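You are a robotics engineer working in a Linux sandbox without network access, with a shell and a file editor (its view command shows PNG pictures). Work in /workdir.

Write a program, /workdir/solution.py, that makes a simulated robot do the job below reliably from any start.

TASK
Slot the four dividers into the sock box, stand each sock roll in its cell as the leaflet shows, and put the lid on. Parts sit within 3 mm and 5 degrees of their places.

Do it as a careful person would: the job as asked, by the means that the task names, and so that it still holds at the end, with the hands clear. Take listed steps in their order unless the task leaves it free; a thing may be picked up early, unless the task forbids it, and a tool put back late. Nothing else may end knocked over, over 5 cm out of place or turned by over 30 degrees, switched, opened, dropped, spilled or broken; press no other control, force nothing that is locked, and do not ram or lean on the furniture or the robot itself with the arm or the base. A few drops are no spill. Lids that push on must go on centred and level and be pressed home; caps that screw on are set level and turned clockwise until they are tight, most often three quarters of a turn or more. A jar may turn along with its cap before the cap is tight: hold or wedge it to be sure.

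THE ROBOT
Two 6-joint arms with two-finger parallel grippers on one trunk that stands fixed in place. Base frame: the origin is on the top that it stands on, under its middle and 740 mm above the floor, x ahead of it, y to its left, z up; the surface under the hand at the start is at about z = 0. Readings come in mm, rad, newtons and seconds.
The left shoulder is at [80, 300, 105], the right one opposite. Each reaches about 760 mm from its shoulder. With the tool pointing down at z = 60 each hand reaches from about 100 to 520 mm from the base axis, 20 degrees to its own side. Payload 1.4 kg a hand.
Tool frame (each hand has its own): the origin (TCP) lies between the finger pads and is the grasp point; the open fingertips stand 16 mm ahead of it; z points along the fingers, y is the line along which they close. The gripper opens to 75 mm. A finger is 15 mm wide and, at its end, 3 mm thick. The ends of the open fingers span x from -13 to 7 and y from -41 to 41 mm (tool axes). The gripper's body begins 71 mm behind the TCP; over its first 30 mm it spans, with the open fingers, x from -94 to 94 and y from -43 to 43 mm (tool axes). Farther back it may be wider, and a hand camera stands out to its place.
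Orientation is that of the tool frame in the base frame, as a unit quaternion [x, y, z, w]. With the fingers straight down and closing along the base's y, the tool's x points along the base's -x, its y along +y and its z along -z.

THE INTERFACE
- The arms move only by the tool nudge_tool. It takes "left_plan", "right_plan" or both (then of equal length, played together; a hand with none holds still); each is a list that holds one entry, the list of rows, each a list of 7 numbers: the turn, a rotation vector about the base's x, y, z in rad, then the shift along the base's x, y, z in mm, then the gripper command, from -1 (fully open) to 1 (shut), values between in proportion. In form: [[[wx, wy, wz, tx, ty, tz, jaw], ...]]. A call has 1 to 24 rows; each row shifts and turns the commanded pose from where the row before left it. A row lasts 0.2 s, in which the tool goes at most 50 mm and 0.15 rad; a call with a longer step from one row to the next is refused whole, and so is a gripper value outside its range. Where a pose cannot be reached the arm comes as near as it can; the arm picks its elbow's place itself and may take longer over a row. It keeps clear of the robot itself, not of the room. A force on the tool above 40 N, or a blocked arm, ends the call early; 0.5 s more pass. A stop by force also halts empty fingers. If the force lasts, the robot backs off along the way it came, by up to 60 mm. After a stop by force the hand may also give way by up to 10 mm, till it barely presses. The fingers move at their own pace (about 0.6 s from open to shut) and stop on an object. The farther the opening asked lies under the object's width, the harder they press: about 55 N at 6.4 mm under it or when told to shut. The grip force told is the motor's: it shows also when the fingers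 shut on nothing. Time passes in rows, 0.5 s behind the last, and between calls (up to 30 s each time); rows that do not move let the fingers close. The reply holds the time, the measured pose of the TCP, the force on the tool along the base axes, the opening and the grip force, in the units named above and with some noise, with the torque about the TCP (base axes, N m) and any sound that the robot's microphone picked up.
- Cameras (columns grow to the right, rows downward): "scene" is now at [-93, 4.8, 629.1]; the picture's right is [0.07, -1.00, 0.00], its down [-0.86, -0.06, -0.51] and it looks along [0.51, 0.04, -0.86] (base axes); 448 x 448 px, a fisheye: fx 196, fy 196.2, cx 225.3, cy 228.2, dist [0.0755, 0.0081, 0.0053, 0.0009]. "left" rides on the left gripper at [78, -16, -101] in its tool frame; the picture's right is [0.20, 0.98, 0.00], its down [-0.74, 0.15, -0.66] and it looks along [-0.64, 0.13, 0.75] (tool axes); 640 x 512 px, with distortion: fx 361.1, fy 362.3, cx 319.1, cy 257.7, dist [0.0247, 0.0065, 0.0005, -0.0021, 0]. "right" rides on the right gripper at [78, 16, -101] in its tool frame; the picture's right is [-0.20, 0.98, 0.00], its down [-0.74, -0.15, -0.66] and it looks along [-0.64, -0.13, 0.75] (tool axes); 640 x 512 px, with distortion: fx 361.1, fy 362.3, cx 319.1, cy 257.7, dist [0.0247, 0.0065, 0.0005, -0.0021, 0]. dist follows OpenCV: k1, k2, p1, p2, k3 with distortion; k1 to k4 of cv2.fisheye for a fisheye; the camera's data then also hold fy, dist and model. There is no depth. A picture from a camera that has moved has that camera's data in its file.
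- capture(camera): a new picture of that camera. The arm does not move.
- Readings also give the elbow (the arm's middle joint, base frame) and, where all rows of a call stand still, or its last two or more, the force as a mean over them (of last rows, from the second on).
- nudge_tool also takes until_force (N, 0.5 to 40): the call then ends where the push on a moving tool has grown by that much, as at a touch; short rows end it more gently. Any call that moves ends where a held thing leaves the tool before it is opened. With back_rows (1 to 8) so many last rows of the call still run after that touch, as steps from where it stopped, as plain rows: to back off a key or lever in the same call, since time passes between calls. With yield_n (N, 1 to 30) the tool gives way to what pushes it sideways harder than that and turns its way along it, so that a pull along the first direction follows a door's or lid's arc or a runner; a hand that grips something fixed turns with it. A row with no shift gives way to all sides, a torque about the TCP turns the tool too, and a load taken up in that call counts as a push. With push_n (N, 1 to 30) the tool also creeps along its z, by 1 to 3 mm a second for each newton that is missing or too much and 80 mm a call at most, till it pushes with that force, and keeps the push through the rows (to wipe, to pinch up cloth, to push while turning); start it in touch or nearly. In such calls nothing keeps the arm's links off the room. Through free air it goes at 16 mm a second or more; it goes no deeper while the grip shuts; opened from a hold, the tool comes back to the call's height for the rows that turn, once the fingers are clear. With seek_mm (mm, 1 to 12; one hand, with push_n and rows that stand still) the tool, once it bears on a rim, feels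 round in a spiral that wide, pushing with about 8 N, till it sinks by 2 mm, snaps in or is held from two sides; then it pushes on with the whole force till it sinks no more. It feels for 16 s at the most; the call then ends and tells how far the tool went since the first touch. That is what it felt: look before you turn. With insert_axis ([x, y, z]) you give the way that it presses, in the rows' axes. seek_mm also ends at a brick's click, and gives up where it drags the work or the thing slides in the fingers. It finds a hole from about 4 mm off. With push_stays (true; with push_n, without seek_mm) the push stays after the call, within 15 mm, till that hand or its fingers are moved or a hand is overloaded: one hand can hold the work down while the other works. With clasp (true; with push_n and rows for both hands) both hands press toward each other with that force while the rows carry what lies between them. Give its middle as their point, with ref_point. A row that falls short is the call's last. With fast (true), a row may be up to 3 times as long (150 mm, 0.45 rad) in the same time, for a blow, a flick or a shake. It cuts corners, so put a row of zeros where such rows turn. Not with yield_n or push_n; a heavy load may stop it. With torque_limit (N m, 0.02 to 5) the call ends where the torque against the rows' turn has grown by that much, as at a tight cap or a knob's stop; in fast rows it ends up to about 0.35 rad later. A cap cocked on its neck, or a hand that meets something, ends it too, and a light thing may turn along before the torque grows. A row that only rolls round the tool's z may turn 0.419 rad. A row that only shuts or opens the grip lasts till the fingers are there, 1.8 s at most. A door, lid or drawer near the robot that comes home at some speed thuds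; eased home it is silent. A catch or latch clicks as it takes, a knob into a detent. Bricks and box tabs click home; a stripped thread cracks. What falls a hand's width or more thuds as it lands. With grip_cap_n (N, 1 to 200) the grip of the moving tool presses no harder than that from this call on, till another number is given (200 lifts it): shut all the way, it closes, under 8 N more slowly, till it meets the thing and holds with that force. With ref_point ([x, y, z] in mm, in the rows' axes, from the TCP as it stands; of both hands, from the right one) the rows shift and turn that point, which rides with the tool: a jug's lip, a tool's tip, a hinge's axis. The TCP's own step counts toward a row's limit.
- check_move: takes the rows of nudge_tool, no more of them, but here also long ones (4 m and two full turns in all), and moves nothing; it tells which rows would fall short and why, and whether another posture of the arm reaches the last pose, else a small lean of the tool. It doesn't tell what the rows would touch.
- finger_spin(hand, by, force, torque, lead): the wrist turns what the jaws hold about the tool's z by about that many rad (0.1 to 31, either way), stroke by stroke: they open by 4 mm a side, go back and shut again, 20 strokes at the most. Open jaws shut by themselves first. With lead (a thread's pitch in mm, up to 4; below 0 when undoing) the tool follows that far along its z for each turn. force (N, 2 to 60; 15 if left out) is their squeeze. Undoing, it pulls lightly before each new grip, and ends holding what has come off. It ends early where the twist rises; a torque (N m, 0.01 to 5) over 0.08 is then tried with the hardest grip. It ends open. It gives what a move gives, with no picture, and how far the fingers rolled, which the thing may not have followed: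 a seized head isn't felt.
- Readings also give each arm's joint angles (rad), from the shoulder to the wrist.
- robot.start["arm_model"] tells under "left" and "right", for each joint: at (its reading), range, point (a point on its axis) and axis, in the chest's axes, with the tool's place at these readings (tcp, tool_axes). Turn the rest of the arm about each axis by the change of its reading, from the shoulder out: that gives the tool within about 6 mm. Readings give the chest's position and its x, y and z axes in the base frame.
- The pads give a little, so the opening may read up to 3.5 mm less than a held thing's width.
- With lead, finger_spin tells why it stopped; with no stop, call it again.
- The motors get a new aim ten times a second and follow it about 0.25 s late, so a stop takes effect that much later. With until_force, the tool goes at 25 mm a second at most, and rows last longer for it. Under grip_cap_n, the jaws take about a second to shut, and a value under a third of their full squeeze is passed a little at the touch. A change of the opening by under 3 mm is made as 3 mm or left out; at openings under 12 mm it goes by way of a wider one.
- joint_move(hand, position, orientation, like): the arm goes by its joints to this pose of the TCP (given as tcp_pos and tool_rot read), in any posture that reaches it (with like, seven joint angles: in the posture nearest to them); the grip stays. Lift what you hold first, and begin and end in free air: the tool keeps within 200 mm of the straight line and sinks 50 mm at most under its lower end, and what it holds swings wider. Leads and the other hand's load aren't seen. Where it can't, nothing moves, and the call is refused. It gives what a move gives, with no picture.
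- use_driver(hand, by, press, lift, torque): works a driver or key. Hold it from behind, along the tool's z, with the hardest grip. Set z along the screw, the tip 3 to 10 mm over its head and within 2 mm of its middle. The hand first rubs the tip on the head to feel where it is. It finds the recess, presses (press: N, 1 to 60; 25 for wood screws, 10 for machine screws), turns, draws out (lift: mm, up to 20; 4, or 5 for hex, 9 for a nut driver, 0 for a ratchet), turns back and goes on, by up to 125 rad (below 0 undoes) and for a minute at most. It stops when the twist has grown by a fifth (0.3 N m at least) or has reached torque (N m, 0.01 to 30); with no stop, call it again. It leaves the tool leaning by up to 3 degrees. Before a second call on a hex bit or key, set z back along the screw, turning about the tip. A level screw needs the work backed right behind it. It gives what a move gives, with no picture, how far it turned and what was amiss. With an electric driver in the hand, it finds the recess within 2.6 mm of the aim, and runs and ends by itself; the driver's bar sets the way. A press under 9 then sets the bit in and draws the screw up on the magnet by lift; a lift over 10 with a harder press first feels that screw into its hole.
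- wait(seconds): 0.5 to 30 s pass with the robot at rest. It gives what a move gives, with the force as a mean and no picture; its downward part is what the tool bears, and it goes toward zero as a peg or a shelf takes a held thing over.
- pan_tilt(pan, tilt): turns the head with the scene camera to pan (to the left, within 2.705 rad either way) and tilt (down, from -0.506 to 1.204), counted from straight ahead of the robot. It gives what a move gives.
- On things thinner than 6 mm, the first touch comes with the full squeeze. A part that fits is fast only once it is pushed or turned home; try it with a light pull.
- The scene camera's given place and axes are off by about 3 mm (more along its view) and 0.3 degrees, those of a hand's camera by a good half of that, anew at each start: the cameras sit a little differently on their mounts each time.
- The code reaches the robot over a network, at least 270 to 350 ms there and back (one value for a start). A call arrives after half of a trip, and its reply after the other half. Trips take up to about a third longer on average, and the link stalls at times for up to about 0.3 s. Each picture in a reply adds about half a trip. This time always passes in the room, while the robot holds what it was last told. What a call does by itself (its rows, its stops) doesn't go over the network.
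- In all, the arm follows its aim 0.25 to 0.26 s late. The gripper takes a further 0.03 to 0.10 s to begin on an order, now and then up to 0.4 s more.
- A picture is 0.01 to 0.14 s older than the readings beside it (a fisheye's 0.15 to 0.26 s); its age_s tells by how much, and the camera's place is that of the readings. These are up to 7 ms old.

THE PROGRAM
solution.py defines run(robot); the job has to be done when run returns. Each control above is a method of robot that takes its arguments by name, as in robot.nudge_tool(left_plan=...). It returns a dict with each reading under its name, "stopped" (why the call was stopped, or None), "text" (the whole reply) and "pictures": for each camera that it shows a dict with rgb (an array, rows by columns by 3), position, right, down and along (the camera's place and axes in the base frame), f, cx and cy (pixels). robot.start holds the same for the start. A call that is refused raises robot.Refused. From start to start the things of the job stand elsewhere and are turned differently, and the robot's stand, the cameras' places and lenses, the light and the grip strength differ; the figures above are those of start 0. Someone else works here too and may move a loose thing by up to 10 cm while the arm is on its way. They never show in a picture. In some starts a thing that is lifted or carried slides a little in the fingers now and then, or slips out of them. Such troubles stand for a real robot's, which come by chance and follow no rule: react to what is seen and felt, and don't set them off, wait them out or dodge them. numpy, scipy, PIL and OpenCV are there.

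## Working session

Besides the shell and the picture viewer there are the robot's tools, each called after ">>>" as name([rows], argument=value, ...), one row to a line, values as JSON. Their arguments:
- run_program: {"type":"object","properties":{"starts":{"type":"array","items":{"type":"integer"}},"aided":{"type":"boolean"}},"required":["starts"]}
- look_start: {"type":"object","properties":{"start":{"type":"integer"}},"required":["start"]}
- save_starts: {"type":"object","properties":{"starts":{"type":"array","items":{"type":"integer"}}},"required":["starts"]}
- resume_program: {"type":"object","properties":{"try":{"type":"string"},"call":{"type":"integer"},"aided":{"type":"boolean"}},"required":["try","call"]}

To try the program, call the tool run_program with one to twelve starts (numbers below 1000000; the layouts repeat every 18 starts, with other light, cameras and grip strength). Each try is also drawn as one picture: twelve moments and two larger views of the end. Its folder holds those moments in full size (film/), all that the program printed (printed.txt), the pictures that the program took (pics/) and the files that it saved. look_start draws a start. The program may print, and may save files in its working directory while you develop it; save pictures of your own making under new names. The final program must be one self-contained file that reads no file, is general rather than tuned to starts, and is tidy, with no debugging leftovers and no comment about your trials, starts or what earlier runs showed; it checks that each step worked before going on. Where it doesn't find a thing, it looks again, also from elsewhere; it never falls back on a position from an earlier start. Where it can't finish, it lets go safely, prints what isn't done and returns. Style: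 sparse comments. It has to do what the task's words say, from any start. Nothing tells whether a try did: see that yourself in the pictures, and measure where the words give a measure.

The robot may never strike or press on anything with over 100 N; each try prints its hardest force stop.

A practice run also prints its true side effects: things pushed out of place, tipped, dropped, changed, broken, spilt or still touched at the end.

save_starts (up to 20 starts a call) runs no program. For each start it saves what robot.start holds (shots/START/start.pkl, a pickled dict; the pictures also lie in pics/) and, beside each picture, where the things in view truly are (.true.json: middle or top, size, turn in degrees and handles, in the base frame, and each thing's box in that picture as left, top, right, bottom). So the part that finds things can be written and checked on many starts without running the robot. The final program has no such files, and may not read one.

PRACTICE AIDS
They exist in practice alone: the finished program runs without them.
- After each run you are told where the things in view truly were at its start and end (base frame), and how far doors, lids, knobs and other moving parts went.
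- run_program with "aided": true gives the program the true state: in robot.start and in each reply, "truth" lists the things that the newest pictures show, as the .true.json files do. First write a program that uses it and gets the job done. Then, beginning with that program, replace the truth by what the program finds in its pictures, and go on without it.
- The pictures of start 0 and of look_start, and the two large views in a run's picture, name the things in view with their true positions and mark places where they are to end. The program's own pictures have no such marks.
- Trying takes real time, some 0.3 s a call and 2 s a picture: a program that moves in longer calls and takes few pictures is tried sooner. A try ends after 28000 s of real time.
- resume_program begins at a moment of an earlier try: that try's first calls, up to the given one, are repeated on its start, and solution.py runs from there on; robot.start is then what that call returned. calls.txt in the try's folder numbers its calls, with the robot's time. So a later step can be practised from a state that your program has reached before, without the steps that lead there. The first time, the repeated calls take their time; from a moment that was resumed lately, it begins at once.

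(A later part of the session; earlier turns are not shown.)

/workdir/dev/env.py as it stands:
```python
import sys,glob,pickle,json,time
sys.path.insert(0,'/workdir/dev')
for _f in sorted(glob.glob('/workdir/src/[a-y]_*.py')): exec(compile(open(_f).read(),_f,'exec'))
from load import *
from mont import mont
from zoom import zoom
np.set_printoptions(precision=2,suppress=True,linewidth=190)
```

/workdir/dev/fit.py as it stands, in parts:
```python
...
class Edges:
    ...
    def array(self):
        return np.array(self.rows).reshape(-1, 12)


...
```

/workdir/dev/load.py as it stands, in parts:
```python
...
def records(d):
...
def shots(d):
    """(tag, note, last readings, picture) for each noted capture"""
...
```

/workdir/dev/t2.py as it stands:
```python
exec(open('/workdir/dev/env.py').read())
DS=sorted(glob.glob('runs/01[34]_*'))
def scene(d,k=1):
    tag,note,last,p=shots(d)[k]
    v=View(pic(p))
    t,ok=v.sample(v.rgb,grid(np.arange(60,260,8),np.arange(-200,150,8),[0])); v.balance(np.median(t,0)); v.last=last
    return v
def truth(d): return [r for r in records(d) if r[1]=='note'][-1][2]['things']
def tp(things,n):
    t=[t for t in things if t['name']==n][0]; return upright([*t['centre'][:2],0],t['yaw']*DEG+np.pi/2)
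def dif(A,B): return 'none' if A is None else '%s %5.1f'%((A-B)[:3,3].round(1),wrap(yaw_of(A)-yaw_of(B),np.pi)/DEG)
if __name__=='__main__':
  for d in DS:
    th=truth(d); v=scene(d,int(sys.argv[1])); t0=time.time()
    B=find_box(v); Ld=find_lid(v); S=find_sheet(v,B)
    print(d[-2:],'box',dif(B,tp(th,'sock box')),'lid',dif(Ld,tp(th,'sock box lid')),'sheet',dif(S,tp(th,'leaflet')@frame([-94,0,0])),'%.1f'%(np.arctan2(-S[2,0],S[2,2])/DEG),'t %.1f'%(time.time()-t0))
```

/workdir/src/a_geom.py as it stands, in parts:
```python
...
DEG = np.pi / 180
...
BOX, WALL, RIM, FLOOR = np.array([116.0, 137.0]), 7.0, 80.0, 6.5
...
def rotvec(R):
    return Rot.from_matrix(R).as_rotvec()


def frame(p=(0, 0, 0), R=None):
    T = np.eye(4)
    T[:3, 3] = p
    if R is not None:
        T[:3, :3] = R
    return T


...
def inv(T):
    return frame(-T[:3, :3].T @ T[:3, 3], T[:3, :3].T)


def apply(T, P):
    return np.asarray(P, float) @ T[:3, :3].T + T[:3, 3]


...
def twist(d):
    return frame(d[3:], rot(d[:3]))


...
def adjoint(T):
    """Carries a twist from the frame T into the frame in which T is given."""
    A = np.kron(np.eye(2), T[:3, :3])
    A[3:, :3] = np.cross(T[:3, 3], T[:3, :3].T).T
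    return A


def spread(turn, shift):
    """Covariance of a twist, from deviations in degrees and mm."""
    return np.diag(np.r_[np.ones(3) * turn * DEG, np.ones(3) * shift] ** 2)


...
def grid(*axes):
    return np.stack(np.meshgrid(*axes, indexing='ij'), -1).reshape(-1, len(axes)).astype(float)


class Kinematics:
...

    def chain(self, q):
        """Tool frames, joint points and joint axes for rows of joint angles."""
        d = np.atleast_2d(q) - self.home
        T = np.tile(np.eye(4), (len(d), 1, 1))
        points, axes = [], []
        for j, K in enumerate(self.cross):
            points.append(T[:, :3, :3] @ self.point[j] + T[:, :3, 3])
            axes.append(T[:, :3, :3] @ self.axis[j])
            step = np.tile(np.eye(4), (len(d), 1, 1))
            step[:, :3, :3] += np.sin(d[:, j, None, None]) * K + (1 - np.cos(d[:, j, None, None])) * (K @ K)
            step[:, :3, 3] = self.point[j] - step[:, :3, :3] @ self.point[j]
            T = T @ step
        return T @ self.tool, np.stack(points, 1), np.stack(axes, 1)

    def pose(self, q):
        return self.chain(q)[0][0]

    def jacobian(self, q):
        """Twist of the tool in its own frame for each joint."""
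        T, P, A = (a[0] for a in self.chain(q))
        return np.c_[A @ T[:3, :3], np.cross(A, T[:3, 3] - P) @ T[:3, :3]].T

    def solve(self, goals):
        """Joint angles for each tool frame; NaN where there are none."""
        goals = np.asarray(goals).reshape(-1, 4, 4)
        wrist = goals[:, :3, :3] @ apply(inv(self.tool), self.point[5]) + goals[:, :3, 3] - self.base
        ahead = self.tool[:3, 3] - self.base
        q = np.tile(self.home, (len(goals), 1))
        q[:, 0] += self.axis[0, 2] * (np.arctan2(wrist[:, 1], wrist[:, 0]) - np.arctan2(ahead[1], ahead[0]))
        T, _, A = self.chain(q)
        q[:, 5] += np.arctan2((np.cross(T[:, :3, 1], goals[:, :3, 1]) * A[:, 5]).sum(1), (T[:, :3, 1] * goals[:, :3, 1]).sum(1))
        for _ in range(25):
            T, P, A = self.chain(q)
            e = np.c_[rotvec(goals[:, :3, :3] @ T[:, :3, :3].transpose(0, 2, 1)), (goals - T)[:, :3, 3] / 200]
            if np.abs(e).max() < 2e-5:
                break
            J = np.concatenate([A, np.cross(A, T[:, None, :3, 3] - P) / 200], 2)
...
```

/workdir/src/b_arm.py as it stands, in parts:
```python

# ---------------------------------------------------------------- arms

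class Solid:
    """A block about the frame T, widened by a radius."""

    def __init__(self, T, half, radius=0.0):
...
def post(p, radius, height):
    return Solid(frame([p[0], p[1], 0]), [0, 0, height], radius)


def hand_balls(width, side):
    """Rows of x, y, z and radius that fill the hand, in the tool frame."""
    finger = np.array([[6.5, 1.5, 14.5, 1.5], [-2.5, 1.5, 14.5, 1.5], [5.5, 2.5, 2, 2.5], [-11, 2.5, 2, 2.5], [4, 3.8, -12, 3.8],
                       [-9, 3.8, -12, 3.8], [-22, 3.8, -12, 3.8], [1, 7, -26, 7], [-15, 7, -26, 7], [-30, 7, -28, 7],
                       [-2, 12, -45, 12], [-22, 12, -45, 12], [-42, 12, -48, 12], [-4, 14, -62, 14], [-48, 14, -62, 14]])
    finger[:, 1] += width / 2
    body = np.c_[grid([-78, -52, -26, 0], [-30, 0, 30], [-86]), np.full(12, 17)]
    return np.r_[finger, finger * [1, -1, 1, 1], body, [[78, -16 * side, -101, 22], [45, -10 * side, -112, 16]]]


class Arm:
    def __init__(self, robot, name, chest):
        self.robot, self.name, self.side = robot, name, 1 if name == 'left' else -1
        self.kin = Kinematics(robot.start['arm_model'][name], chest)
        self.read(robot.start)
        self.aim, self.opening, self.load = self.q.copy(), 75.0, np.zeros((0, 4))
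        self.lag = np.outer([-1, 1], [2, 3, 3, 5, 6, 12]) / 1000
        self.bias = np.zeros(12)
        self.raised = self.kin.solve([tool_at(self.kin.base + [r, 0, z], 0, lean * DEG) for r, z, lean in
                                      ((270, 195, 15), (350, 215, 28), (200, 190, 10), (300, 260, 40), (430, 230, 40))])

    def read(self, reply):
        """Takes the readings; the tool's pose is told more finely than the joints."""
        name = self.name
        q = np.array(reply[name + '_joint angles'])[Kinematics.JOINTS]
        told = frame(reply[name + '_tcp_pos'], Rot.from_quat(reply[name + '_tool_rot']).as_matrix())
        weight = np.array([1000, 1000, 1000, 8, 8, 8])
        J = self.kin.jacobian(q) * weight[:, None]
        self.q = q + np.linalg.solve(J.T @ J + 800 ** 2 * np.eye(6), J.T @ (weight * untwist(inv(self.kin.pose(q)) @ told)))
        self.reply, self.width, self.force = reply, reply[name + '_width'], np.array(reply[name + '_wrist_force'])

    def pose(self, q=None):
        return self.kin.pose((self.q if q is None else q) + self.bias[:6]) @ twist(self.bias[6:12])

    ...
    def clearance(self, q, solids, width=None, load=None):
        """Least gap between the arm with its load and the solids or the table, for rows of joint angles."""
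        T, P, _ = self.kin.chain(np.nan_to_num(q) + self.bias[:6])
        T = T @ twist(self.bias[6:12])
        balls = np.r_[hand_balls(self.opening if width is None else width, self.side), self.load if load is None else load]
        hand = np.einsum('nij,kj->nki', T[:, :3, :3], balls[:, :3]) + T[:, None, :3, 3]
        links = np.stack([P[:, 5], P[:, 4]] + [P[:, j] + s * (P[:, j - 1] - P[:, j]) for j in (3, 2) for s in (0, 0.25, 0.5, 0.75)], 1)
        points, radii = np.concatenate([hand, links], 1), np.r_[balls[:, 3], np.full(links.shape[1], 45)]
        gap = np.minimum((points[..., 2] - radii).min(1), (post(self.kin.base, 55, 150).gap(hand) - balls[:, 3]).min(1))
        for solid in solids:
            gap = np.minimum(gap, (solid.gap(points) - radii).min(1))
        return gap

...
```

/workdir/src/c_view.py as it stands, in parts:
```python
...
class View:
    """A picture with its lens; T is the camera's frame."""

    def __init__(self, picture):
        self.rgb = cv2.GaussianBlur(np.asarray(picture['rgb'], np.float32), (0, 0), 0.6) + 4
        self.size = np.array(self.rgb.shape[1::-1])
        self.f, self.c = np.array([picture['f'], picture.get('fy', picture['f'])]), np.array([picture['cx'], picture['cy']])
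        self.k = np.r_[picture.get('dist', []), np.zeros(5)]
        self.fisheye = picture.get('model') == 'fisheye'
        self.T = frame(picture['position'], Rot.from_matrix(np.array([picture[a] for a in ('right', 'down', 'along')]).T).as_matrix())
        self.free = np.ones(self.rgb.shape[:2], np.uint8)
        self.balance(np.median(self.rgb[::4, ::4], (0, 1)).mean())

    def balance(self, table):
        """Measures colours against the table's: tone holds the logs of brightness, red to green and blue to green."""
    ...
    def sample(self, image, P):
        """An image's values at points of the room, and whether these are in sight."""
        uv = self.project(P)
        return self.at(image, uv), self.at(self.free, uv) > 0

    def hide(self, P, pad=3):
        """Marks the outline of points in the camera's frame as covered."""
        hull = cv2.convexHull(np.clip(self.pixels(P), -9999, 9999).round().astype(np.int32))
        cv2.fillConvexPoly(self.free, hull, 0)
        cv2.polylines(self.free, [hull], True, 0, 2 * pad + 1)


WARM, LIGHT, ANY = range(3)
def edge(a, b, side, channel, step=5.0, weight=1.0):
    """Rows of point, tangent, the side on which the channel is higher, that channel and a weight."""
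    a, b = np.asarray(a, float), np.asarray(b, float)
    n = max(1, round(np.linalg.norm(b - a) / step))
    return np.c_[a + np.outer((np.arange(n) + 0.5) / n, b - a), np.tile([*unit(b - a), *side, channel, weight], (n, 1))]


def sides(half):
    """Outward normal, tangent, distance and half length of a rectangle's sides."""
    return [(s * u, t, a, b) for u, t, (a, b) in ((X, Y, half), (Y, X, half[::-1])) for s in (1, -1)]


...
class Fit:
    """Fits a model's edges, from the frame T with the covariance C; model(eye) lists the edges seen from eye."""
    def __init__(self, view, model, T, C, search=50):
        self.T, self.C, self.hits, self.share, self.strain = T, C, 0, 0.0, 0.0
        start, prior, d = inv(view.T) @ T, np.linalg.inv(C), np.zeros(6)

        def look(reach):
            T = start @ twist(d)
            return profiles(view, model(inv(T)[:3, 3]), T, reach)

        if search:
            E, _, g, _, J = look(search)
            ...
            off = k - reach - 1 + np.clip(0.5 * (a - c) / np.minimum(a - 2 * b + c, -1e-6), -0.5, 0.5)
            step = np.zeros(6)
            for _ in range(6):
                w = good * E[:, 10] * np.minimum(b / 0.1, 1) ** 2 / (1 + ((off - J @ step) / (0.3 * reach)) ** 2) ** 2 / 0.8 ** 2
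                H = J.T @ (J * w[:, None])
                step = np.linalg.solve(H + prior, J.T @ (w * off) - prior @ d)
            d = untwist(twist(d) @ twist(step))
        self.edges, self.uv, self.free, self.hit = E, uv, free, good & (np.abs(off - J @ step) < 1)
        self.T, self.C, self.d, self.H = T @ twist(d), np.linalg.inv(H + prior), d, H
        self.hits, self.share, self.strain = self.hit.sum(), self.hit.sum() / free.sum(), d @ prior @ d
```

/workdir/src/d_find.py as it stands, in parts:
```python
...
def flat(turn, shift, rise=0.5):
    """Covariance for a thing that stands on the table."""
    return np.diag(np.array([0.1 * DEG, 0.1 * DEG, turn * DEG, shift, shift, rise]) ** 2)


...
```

```bash
cd /workdir && python3 - <<'E'
s=open('src/b_arm.py').read()
s=s.replace("""        self.bias = np.zeros(12)
""","""        self.mount = inv(self.told) @ View(robot.start['pictures'][name]).T
        self.bias, self.doubt, self.seen_at = np.zeros(20), np.diag(self.ERRORS ** 2), self.q
""")
s=s.replace("class Arm:\n","""class Arm:
    # How far off may be: the joints' zeros, the tool's frame, the arm's foot, and each joint by its play.
    ERRORS = np.r_[np.array([0.5, 0.5, 0.5, 1, 1, 2, 2, 2, 2]) * DEG, 3, 3, 3, 6, 6, np.full(6, 0.003)]

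""")
s=s.replace("""        told = frame(reply""","""        self.told = frame(reply""").replace("inv(self.kin.pose(q)) @ told","inv(self.kin.pose(q)) @ self.told")
a=s.index("    def pose(self, q=None)"); b=s.index("        balls = np.r_[hand_balls")
s=s[:a]+'''    def chain(self, q):
        """True tool frames and joint points, as far as the camera has shown them."""
        T, P, _ = self.kin.chain(q + self.bias[:6] + self.bias[14:])
        foot = np.r_[self.bias[12:14], 0]
        return frame(foot) @ T @ twist(self.bias[6:12]), P + foot

    def pose(self, q=None):
        return self.chain(self.q if q is None else q)[0][0]

    def solve(self, goals):
        goals = frame(-np.r_[self.bias[12:14], 0]) @ np.asarray(goals) @ inv(twist(self.bias[6:12]))
        return self.kin.solve(goals) - self.bias[:6] - self.bias[14:]

    def effect(self):
        """Twist of the camera for each error."""
        J = self.kin.jacobian(self.q)
        return adjoint(inv(self.mount)) @ np.c_[J, np.eye(6), np.r_[np.zeros((3, 2)), self.pose()[:2, :3].T], J]

    def camera(self):
        """The camera's frame and its covariance; the joints' play is known only near where it was last seen."""
        keep = np.r_[np.ones(14), np.full(6, np.exp(-np.linalg.norm(self.q - self.seen_at) / 0.5 - 0.05))]
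        self.bias, self.seen_at = self.bias * keep, self.q
        self.doubt = self.doubt * np.outer(keep, keep) + np.diag((1 - keep ** 2) * self.ERRORS ** 2)
        return self.pose() @ self.mount, self.effect() @ self.doubt @ self.effect().T

    def learn(self, error, C):
        """Takes in by what twist the camera was seen to be off."""
        H = self.effect()
        gain = self.doubt @ H.T @ np.linalg.inv(H @ self.doubt @ H.T + C)
        self.bias = self.bias + gain @ error
        self.doubt = self.doubt - gain @ H @ self.doubt

    def clearance(self, q, solids, width=None, load=None):
        """Least gap between the arm with its load and itself, the solids or the table, for rows of joint angles."""
        T, P = self.chain(np.nan_to_num(q))
'''+s[b:]
s=s.replace("""        links = np.stack([P[:, 5], P[:, 4]] + [P[:, j] + s * (P[:, j - 1] - P[:, j]) for j in (3, 2) for s in (0, 0.25, 0.5, 0.75)], 1)
        points, radii = np.concatenate([hand, links], 1), np.r_[balls[:, 3], np.full(links.shape[1], 45)]
        gap = np.minimum((points[..., 2] - radii).min(1), (post(self.kin.base, 55, 150).gap(hand) - balls[:, 3]).min(1))
""","""        links = link_points(P)
        points, radii = np.concatenate([hand, links], 1), np.r_[balls[:, 3], np.full(links.shape[1], LINK)]
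        own = np.linalg.norm(hand[:, :, None] - links[:, None, -5:], axis=3).min(2) - LINK
        gap = np.minimum((points[..., 2] - radii).min(1), (np.minimum(own, post(self.kin.base, 55, 130).gap(hand)) - balls[:, 3]).min(1))
""")
s=s.replace("def hand_balls(",'''def link_points(P):
    """Points along the links, from the wrist to the shoulder."""
    return np.stack([P[:, 5], P[:, 4]] + [P[:, j] + s * (P[:, j - 1] - P[:, j]) for j in (3, 2) for s in np.arange(5) / 5] + [P[:, 1]], 1)


def hand_hulls(width):
    """Convex parts of the hand that its camera sees, in the tool frame."""
    tip = [[9, 0, 17], [9, 3, 17], [-5, 0, 17], [-5, 3, 17]]
    knee = [[9, 0, -13], [9, 8, -13], [-26, 0, -10], [-26, 8, -13]]
    root = [[10, 28, -52], [10, 28, -72], [10, 0, -72], [-62, 0, -62], [-62, 28, -62]]
    parts = [(np.array(P) + [0, width / 2, 0]) * [1, s, 1] for s in (1, -1) for P in (tip + knee, knee + root)]
    return parts + [grid([-60, 10], np.array([-38, 28]) + width / 2, [-63, -75]), grid([-90, 8], [-46, 46], [-70, -85])]


def hand_balls(''')
s=s.replace("# ---------------------------------------------------------------- arms\n","# ---------------------------------------------------------------- arms\n\nLINK = 45.0\n\n")
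s+='''
    def look(self, picture, table):
        view = View(picture, table)
        view.T, view.C = self.camera()
        for P in hand_hulls(self.width):
            view.hide(apply(inv(self.mount), P), 6)
        return view

    def fix(self, view, model, T):
        """Corrects the arm's pose and the view's by a thing that stands at T."""
        A = adjoint(inv(view.T) @ T)
        back = np.linalg.inv(A)
        fit = Fit(view, model, T, back @ view.C @ back.T + spread(0.15, 0.7), 50 if view.C[2, 2] > DEG ** 2 / 4 else 25)
        if fit.hits >= 25 and fit.share > 0.4 and fit.strain < 45:
            C = np.linalg.inv(fit.H + np.linalg.inv(spread(30, 300)))
            self.learn(-A @ C @ fit.H @ fit.raw, A @ (C + spread(0.05, 0.2)) @ A.T)
            view.T, view.C = self.pose() @ self.mount, self.effect() @ self.doubt @ self.effect().T
            fit.good = True
        return fit
'''
open('src/b_arm.py','w').write(s)
s=open('src/c_view.py').read()
s=s.replace("def __init__(self, picture):","def __init__(self, picture, table=100.0):").replace("self.balance(np.median(self.rgb[::4, ::4], (0, 1)).mean())","self.balance(table)")
s=s.replace("self.T, self.C, self.hits, self.share, self.strain = T, C, 0, 0.0, 0.0","self.T, self.C, self.hits, self.share, self.strain, self.good = T, C, 0, 0.0, 0.0, False")
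s=s.replace("self.T, self.C, self.d, self.H = T @ twist(d), np.linalg.inv(H + prior), d, H","self.T, self.C, self.d, self.H = T @ twist(d), np.linalg.inv(H + prior), d, H\n        self.pull = (H + prior) @ d")
open('src/c_view.py','w').write(s)
s=open('src/b_arm.py').read()
s=s.replace("-A @ C @ fit.H @ fit.raw","-A @ C @ fit.pull")
open('src/b_arm.py','w').write(s)
E
cat >> src/d_find.py <<'E'


def box_edges(eye):
    E = []
    for u, t, a, b in sides(BOX):
        E.append(edge(u * a - t * (b - 3) + Z * RIM, u * a + t * (b - 3) + Z * RIM, -u, WARM if eye @ u < a else LIGHT))
        E.append(edge(u * (a - WALL) - t * (b - 10) + Z * RIM, u * (a - WALL) + t * (b - 10) + Z * RIM, u, LIGHT))
    return np.concatenate(E)
E
cat > dev/replay.py <<'E'
exec(open('/workdir/dev/t2.py').read().split("if __name__")[0])
class Fake: pass
def arms(d):
    r=Fake(); r.start=dict(records(d)[0][3]); r.start['pictures']={c:pic(p) for c,p in r.start['pictures'].items()}
    return {h:Arm(r,h,np.array([0,0,105.])) for h in ('left','right')}
def table_colour(v,th):
    P=grid(np.arange(-50,750,6),np.arange(-350,900,6),[0])
    c,ok=v.sample(v.rgb,P); c=c[ok]
    g=c[(np.abs(np.log(c[:,0]/c[:,2]))<0.35)&(np.abs(np.log(c[:,0]/c[:,1]))<0.2)]
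    return g
def draw(v,F=None,gamma=0.8):
    im=(255*(np.clip(v.rgb[...,::-1],0,255)/255)**gamma).astype(np.uint8).copy(); im[v.free==0]=im[v.free==0]//2+np.uint8([40,0,0])
    for f in (F if isinstance(F,list) else [F]):
      if f is not None and hasattr(f,'uv'):
        for u,hh,vv in zip(f.uv,f.hit,f.free):
            if vv: cv2.circle(im,tuple(int(x) for x in u.round()),1,(0,255,0) if hh else (0,0,255),-1)
    return im
E
cat > dev/t3.py <<'E'
exec(open('/workdir/dev/replay.py').read())
out=[]
for d in DS:
    th=truth(d); A=arms(d); B=tp(th,'sock box'); S=shots(d)
    tab={}
    for h in A:
        g=[]
        for tag,note,last,p in S:
            if note['cam']==h and tag in('roll',):
                A[h].read(last); g.append(table_colour(A[h].look(pic(p),100.),th))
        tab[h]=np.median(np.concatenate(g),0) if g else np.ones(3)*100
    print(d[-2:],tab['left'],end=' ')
    for tag,note,last,p in S:
        h=note['cam']
        if h=='scene': continue
        a=A[h]; a.read(last)
        if tag=='box':
            v=a.look(pic(p),tab[h]); F=a.fix(v,box_edges,B)
            print('| %d %.2f %.1f'%(F.hits,F.share,F.strain),end=' ')
            out.append((d,h,tag,a.q.copy(),v.T@inv(F.T)@F.T,F,B))
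        if tag in('lidfar','lid'):
            v=a.look(pic(p),tab[h]); T=tp(th,'sock box lid')
            Ad=adjoint(inv(T)@v.T)
            F=Fit(v,lid_edges,T,flat(1,5)+Ad@v.C@Ad.T,30)
            print('| lid %d %.2f'%(F.hits,F.share),(F.T-T)[:3,3].round(1),(rotvec(F.T[:3,:3]@T[:3,:3].T)/DEG).round(1),end=' ')
    print()
    pickle.dump(tab,open(d+'/tab.pkl','wb'))
E
python3 dev/t3.py
```

```text
18 [126.54 131.8  126.58] | 255 1.00 0.8 | 255 1.00 0.7 | 181 0.86 0.5 | lid 232 0.77 [-2.1  5.7  6.2] [ 1.2 -0.1  0.4] | lid 151 0.72 [-1.3  4.6  6.6] [ 1.4 -0.1  0.1] | 281 0.88 10.7 
19 [116.27 114.49 111.77] | 283 0.98 1.3 | 252 0.91 6.5 | 202 1.00 7.2 | lid 180 0.66 [-3.3  3.  -0.2] [0.8 0.5 0.1] | lid 211 0.97 [-5.2  1.8 -0.8] [0.9 0.6 0.3] | 304 0.93 3.2 
20 [103.62 114.63 121.31] | 218 0.90 2.3 | 267 0.98 3.7 | 184 0.87 2.2 | lid 215 0.76 [-0.4  6.5  3.7] [ 1.  -0.3  0.1] | lid 200 1.00 [-1.9  6.2  4. ] [ 0.9 -0.1  0.2] | 319 0.92 1.6 
21 [126.9  120.35 110.17] | 222 0.85 1.5 | 250 0.93 3.3 | 171 0.95 2.0 | lid 198 0.71 [-2.9  4.1  2. ] [ 1.3 -0.2  0.3] | lid 152 0.73 [-4.8  5.   2.9] [1.4 0.1 0.5] | 303 0.90 1.4 
22 [111.45 115.42 113.82] | 216 0.85 1.6 | 254 0.99 3.6 | 180 0.87 0.6 | lid 205 0.74 [-1.1  1.7  3.1] [ 0.6  0.1 -0.2] | lid 151 0.80 [-0.8  1.1  4.3] [ 0.8 -0.1 -0.1] | 327 0.92 8.8 
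23 [102.05  96.    91.52] | 232 0.91 3.9 | 239 0.91 10.7 | 173 0.97 3.6 | lid 183 0.65 [-6.8  8.   4.4] [ 0.7 -0.  -0.4] | lid 146 0.76 [-7.8  9.   4.1] [ 0.8 -0.2 -0.3] | 318 0.93 10.1 
24 [111.39 116.92 115.02] | 211 0.86 1.4 | 269 0.99 3.4 | 178 0.84 1.6 | lid 191 0.66 [-1.8  6.   3.6] [ 1.  -0.  -0.1] | lid 170 0.85 [-3.5  6.4  3.9] [ 1.2 -0.1  0.2] | 320 0.91 6.7 
25 [133.6  139.35 139.48] | 217 0.88 1.2 | 247 1.00 0.7 | 186 0.85 0.9 | lid 257 0.86 [-3.9  4.6  5.2] [ 1.  -0.1 -0.3] | lid 162 0.90 [-4.4  6.   6.2] [ 1.1 -0.1 -0.2] | 289 0.91 8.3 
26 [96.53 96.36 97.25] | 230 0.90 6.2 | 239 0.87 8.0 | 164 0.94 6.6 | lid 210 0.70 [-3.1  5.8 -0.3] [ 0.6  0.2 -0.1] | lid 156 0.80 [-1.5  5.1  0.3] [ 0.7 -0.   0. ] | 320 0.92 3.2 
27 [128.17 124.01 119.12] | 198 0.91 9.3 | 233 0.90 18.5 | 198 0.86 10.0 | lid 217 0.78 [-2.7  7.2  2.3] [ 0.9  0.  -0.2] | lid 167 0.81 [-4.7  6.3  2.3] [ 0.6  0.1 -0.2] | 327 0.93 2.0 
28 [ 95.38  99.38 101.52] | 247 0.96 3.4 | 223 1.00 7.5 | 181 0.85 1.2 | lid 237 0.81 [-0.1  2.7  6.1] [ 1.  -0.1  0.3] | lid 159 0.89 [-1.  -6.3 11.4] [ 0.9 -0.5 -0.5] | 315 0.90 1.2 
29 [115.68 117.53 115.86] | 241 0.92 1.3 | 243 0.97 2.2 | 181 0.93 0.5 | lid 190 0.69 [-0.9  0.5  2.3] [ 0.9  0.  -0.1] | lid 185 0.90 [-1.3 -0.7  3.8] [ 0.8  0.1 -0.1] | 300 0.90 7.5 
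30 [90.62 91.87 92.34] | 227 0.89 2.0 | 245 0.92 2.6 | 157 0.89 2.9 | lid 199 0.71 [-1.9  5.3  0.5] [0.9 0.1 0.3] | lid 161 0.79 [3.8 0.8 2.6] [ 0.8 -0.4 -0.2] | 299 0.91 9.0 
31 [118.41 119.25 120.93] | 240 0.94 2.6 | 222 1.00 8.2 | 197 0.90 0.6 | lid 139 0.58 [-0.4  1.2  4.3] [ 0.5 -0.2  0.1] | lid 164 0.87 [-3.6 -1.2 12.3] [ 0.8 -0.8 -0.1] | 292 0.88 7.6 
32 [114.74 115.94 115.16] | 239 0.90 7.3 | 224 0.99 12.0 | 174 0.87 2.4 | lid 153 0.63 [ 2.1 -0.8  7. ] [ 0.6 -0.5 -0.6] | lid 139 0.79 [ 1.  -2.3 10.9] [ 0.8 -0.7 -0.6] | 311 0.90 2.0 
33 [111.51 111.47 111.83] | 285 0.97 1.7 | 251 0.92 2.7 | 202 0.98 3.8 | lid 187 0.68 [-0.7  0.7  0.1] [ 0.5  0.1 -0.2] | lid 171 0.86 [-1.7  0.2  0.1] [0.7 0.2 0.1] | 215 0.68 13.3 
34 [140.5  138.63 137.22] | 241 0.93 1.2 | 227 0.88 4.8 | 239 0.91 4.0 | lid 214 0.69 [-0.3 -2.3  2.2] [ 0.1 -0.2 -0.1] | 216 0.84 10.5 
35 [102.35 108.32 111.17] | 214 0.92 4.6 | 262 0.96 8.3 | 183 0.82 2.7 | lid 227 0.80 [-3.4  9.1  3.6] [ 1.2 -0.1 -0.2] | lid 203 0.92 [-4.6  9.3  4.2] [ 1.3  0.  -0.1] | 304 0.92 2.6 
```

```bash
cd /workdir && ls && ls src dev runs | head -120 && cat src/a_geom.py
```

```text
dev
pics
runs
shots
solution.py
src
start0
dev:
basic.py
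boxviews.pkl
cal.pkl
cam.py
env.py
ex1.py
ex2.py
ex3.py
ex4.py
ex5.py
fit.py
kin.py
lib.py
load.py
mont.py
reach.py
rec.py
replay.py
t1.py
t10.py
t2.py
t3.py
t4.py
t5.py
t6.py
t7.py
t8.py
t9.py
x1.py
x2.py
zoom.py

runs:
002_start1
003_start1
004_start1
005_start2
006_start10
006_start3
007_start1
008_start1
009_start1
010_start1
011_start1
012_start0
012_start16
013_start18
013_start19
013_start20
013_start21
013_start22
013_start23
013_start24
013_start25
013_start26
014_start27
014_start28
014_start29
014_start30
014_start31
014_start32
014_start33
014_start34
014_start35

src:
a_geom.py
b_arm.py
c_view.py
d_find.py
"""Assembles the sock organiser: dividers, sock rolls, lid. Lengths are in mm, angles in rad."""
import cv2
import numpy as np
from scipy.ndimage import map_coordinates, maximum_filter, uniform_filter1d
from scipy.optimize import linear_sum_assignment
from scipy.signal import fftconvolve
from scipy.spatial.transform import Rotation as Rot

DEG = np.pi / 180
X, Y, Z = np.eye(3)
DOWN = np.diag([-1.0, 1.0, -1.0])

# The product's measures. The box's x runs from its label to its back, a divider's x along it.
BOX, WALL, RIM, FLOOR = np.array([116.0, 137.0]), 7.0, 80.0, 6.5
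PITCH = np.array([74.0, 88.0])
LENGTH, PLATE, TALL = {'long': 258.0, 'short': 216.0}, 4.0, 48.0
ROLL_R, ROLL_H = 24.0, 64.0
LID_BAR, LID_TOP, LID_PLUG, KNOB_R, KNOB_TOP = 19.0, 11.0, 5.0, 14.0, 35.0
SHEET, SHEET_LEAN = np.array([420.0, 297.0]), 27 * DEG


class Trouble(Exception):
    """A step did not work out."""


# ---------------------------------------------------------------- geometry

def unit(v):
    v = np.asarray(v, float)
    return v / (np.linalg.norm(v, axis=-1, keepdims=True) + 1e-12)


def rot(v):
    return Rot.from_rotvec(v).as_matrix()


def rotvec(R):
    return Rot.from_matrix(R).as_rotvec()


def frame(p=(0, 0, 0), R=None):
    T = np.eye(4)
    T[:3, 3] = p
    if R is not None:
        T[:3, :3] = R
    return T


def upright(p, yaw=0.0):
    return frame(p, rot(Z * yaw))


def yaw_of(T):
    return np.arctan2(T[1, 0], T[0, 0])


def wrap(a, period=2 * np.pi):
    return (a + period / 2) % period - period / 2


def inv(T):
    return frame(-T[:3, :3].T @ T[:3, 3], T[:3, :3].T)


def apply(T, P):
    return np.asarray(P, float) @ T[:3, :3].T + T[:3, 3]


def shifted(T, d):
    return frame(T[:3, 3] + d, T[:3, :3])


def twist(d):
    return frame(d[3:], rot(d[:3]))


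def untwist(T):
    return np.r_[rotvec(T[:3, :3]), T[:3, 3]]


def adjoint(T):
    """Carries a twist from the frame T into the frame in which T is given."""
    A = np.kron(np.eye(2), T[:3, :3])
    A[3:, :3] = np.cross(T[:3, 3], T[:3, :3].T).T
    return A


def spread(turn, shift):
    """Covariance of a twist, from deviations in degrees and mm."""
    return np.diag(np.r_[np.ones(3) * turn * DEG, np.ones(3) * shift] ** 2)


def tool_at(p, yaw, lean=0.0):
    """Fingers down with the camera looking along yaw; lean tips them that way."""
    return frame(p, rot(Z * yaw) @ rot(-Y * lean) @ DOWN)


def grid(*axes):
    return np.stack(np.meshgrid(*axes, indexing='ij'), -1).reshape(-1, len(axes)).astype(float)


class Kinematics:
    JOINTS = [0, 1, 3, 4, 5, 6]

    def __init__(self, model, chest):
        self.home = np.array(model['at'])[self.JOINTS]
        self.low, self.high = np.array(model['range'])[self.JOINTS].T
        self.point = np.array(model['point'])[self.JOINTS] + chest
        self.axis = unit(np.array(model['axis'])[self.JOINTS])
        self.tool = frame(model['tcp'] + chest, Rot.from_matrix(np.array(model['tool_axes']).T).as_matrix())
        self.base = self.point[0] * [1, 1, 0]
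        self.cross = np.array([np.cross(a, np.eye(3)).T for a in self.axis])

    def chain(self, q):
        """Tool frames, joint points and joint axes for rows of joint angles."""
        d = np.atleast_2d(q) - self.home
        T = np.tile(np.eye(4), (len(d), 1, 1))
        points, axes = [], []
        for j, K in enumerate(self.cross):
            points.append(T[:, :3, :3] @ self.point[j] + T[:, :3, 3])
            axes.append(T[:, :3, :3] @ self.axis[j])
            step = np.tile(np.eye(4), (len(d), 1, 1))
            step[:, :3, :3] += np.sin(d[:, j, None, None]) * K + (1 - np.cos(d[:, j, None, None])) * (K @ K)
            step[:, :3, 3] = self.point[j] - step[:, :3, :3] @ self.point[j]
            T = T @ step
        return T @ self.tool, np.stack(points, 1), np.stack(axes, 1)

    def pose(self, q):
        return self.chain(q)[0][0]

    def jacobian(self, q):
        """Twist of the tool in its own frame for each joint."""
        T, P, A = (a[0] for a in self.chain(q))
        return np.c_[A @ T[:3, :3], np.cross(A, T[:3, 3] - P) @ T[:3, :3]].T

    def solve(self, goals):
        """Joint angles for each tool frame; NaN where there are none."""
        goals = np.asarray(goals).reshape(-1, 4, 4)
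        wrist = goals[:, :3, :3] @ apply(inv(self.tool), self.point[5]) + goals[:, :3, 3] - self.base
        ahead = self.tool[:3, 3] - self.base
        q = np.tile(self.home, (len(goals), 1))
        q[:, 0] += self.axis[0, 2] * (np.arctan2(wrist[:, 1], wrist[:, 0]) - np.arctan2(ahead[1], ahead[0]))
        T, _, A = self.chain(q)
        q[:, 5] += np.arctan2((np.cross(T[:, :3, 1], goals[:, :3, 1]) * A[:, 5]).sum(1), (T[:, :3, 1] * goals[:, :3, 1]).sum(1))
        for _ in range(25):
            T, P, A = self.chain(q)
            e = np.c_[rotvec(goals[:, :3, :3] @ T[:, :3, :3].transpose(0, 2, 1)), (goals - T)[:, :3, 3] / 200]
            if np.abs(e).max() < 2e-5:
                break
            J = np.concatenate([A, np.cross(A, T[:, None, :3, 3] - P) / 200], 2)
            dq = np.linalg.solve(J @ J.transpose(0, 2, 1) + 1e-3 * np.eye(6), J @ e[..., None])[..., 0]
            q += dq * np.minimum(1, 0.4 / (np.abs(dq).max(1, keepdims=True) + 1e-9))
        q[:, 5] = wrap(q[:, 5])
        q[np.abs(e).max(1) > 1e-3] = np.nan
        return q

    def margin(self, q):
        """Least angle to a joint's end or to the stretched elbow."""
        m = np.minimum(q - self.low - [0, 0, 0.3, 0, 0, 0], self.high - q).min(-1)
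        return np.where(np.isnan(m), -9.0, m)
```

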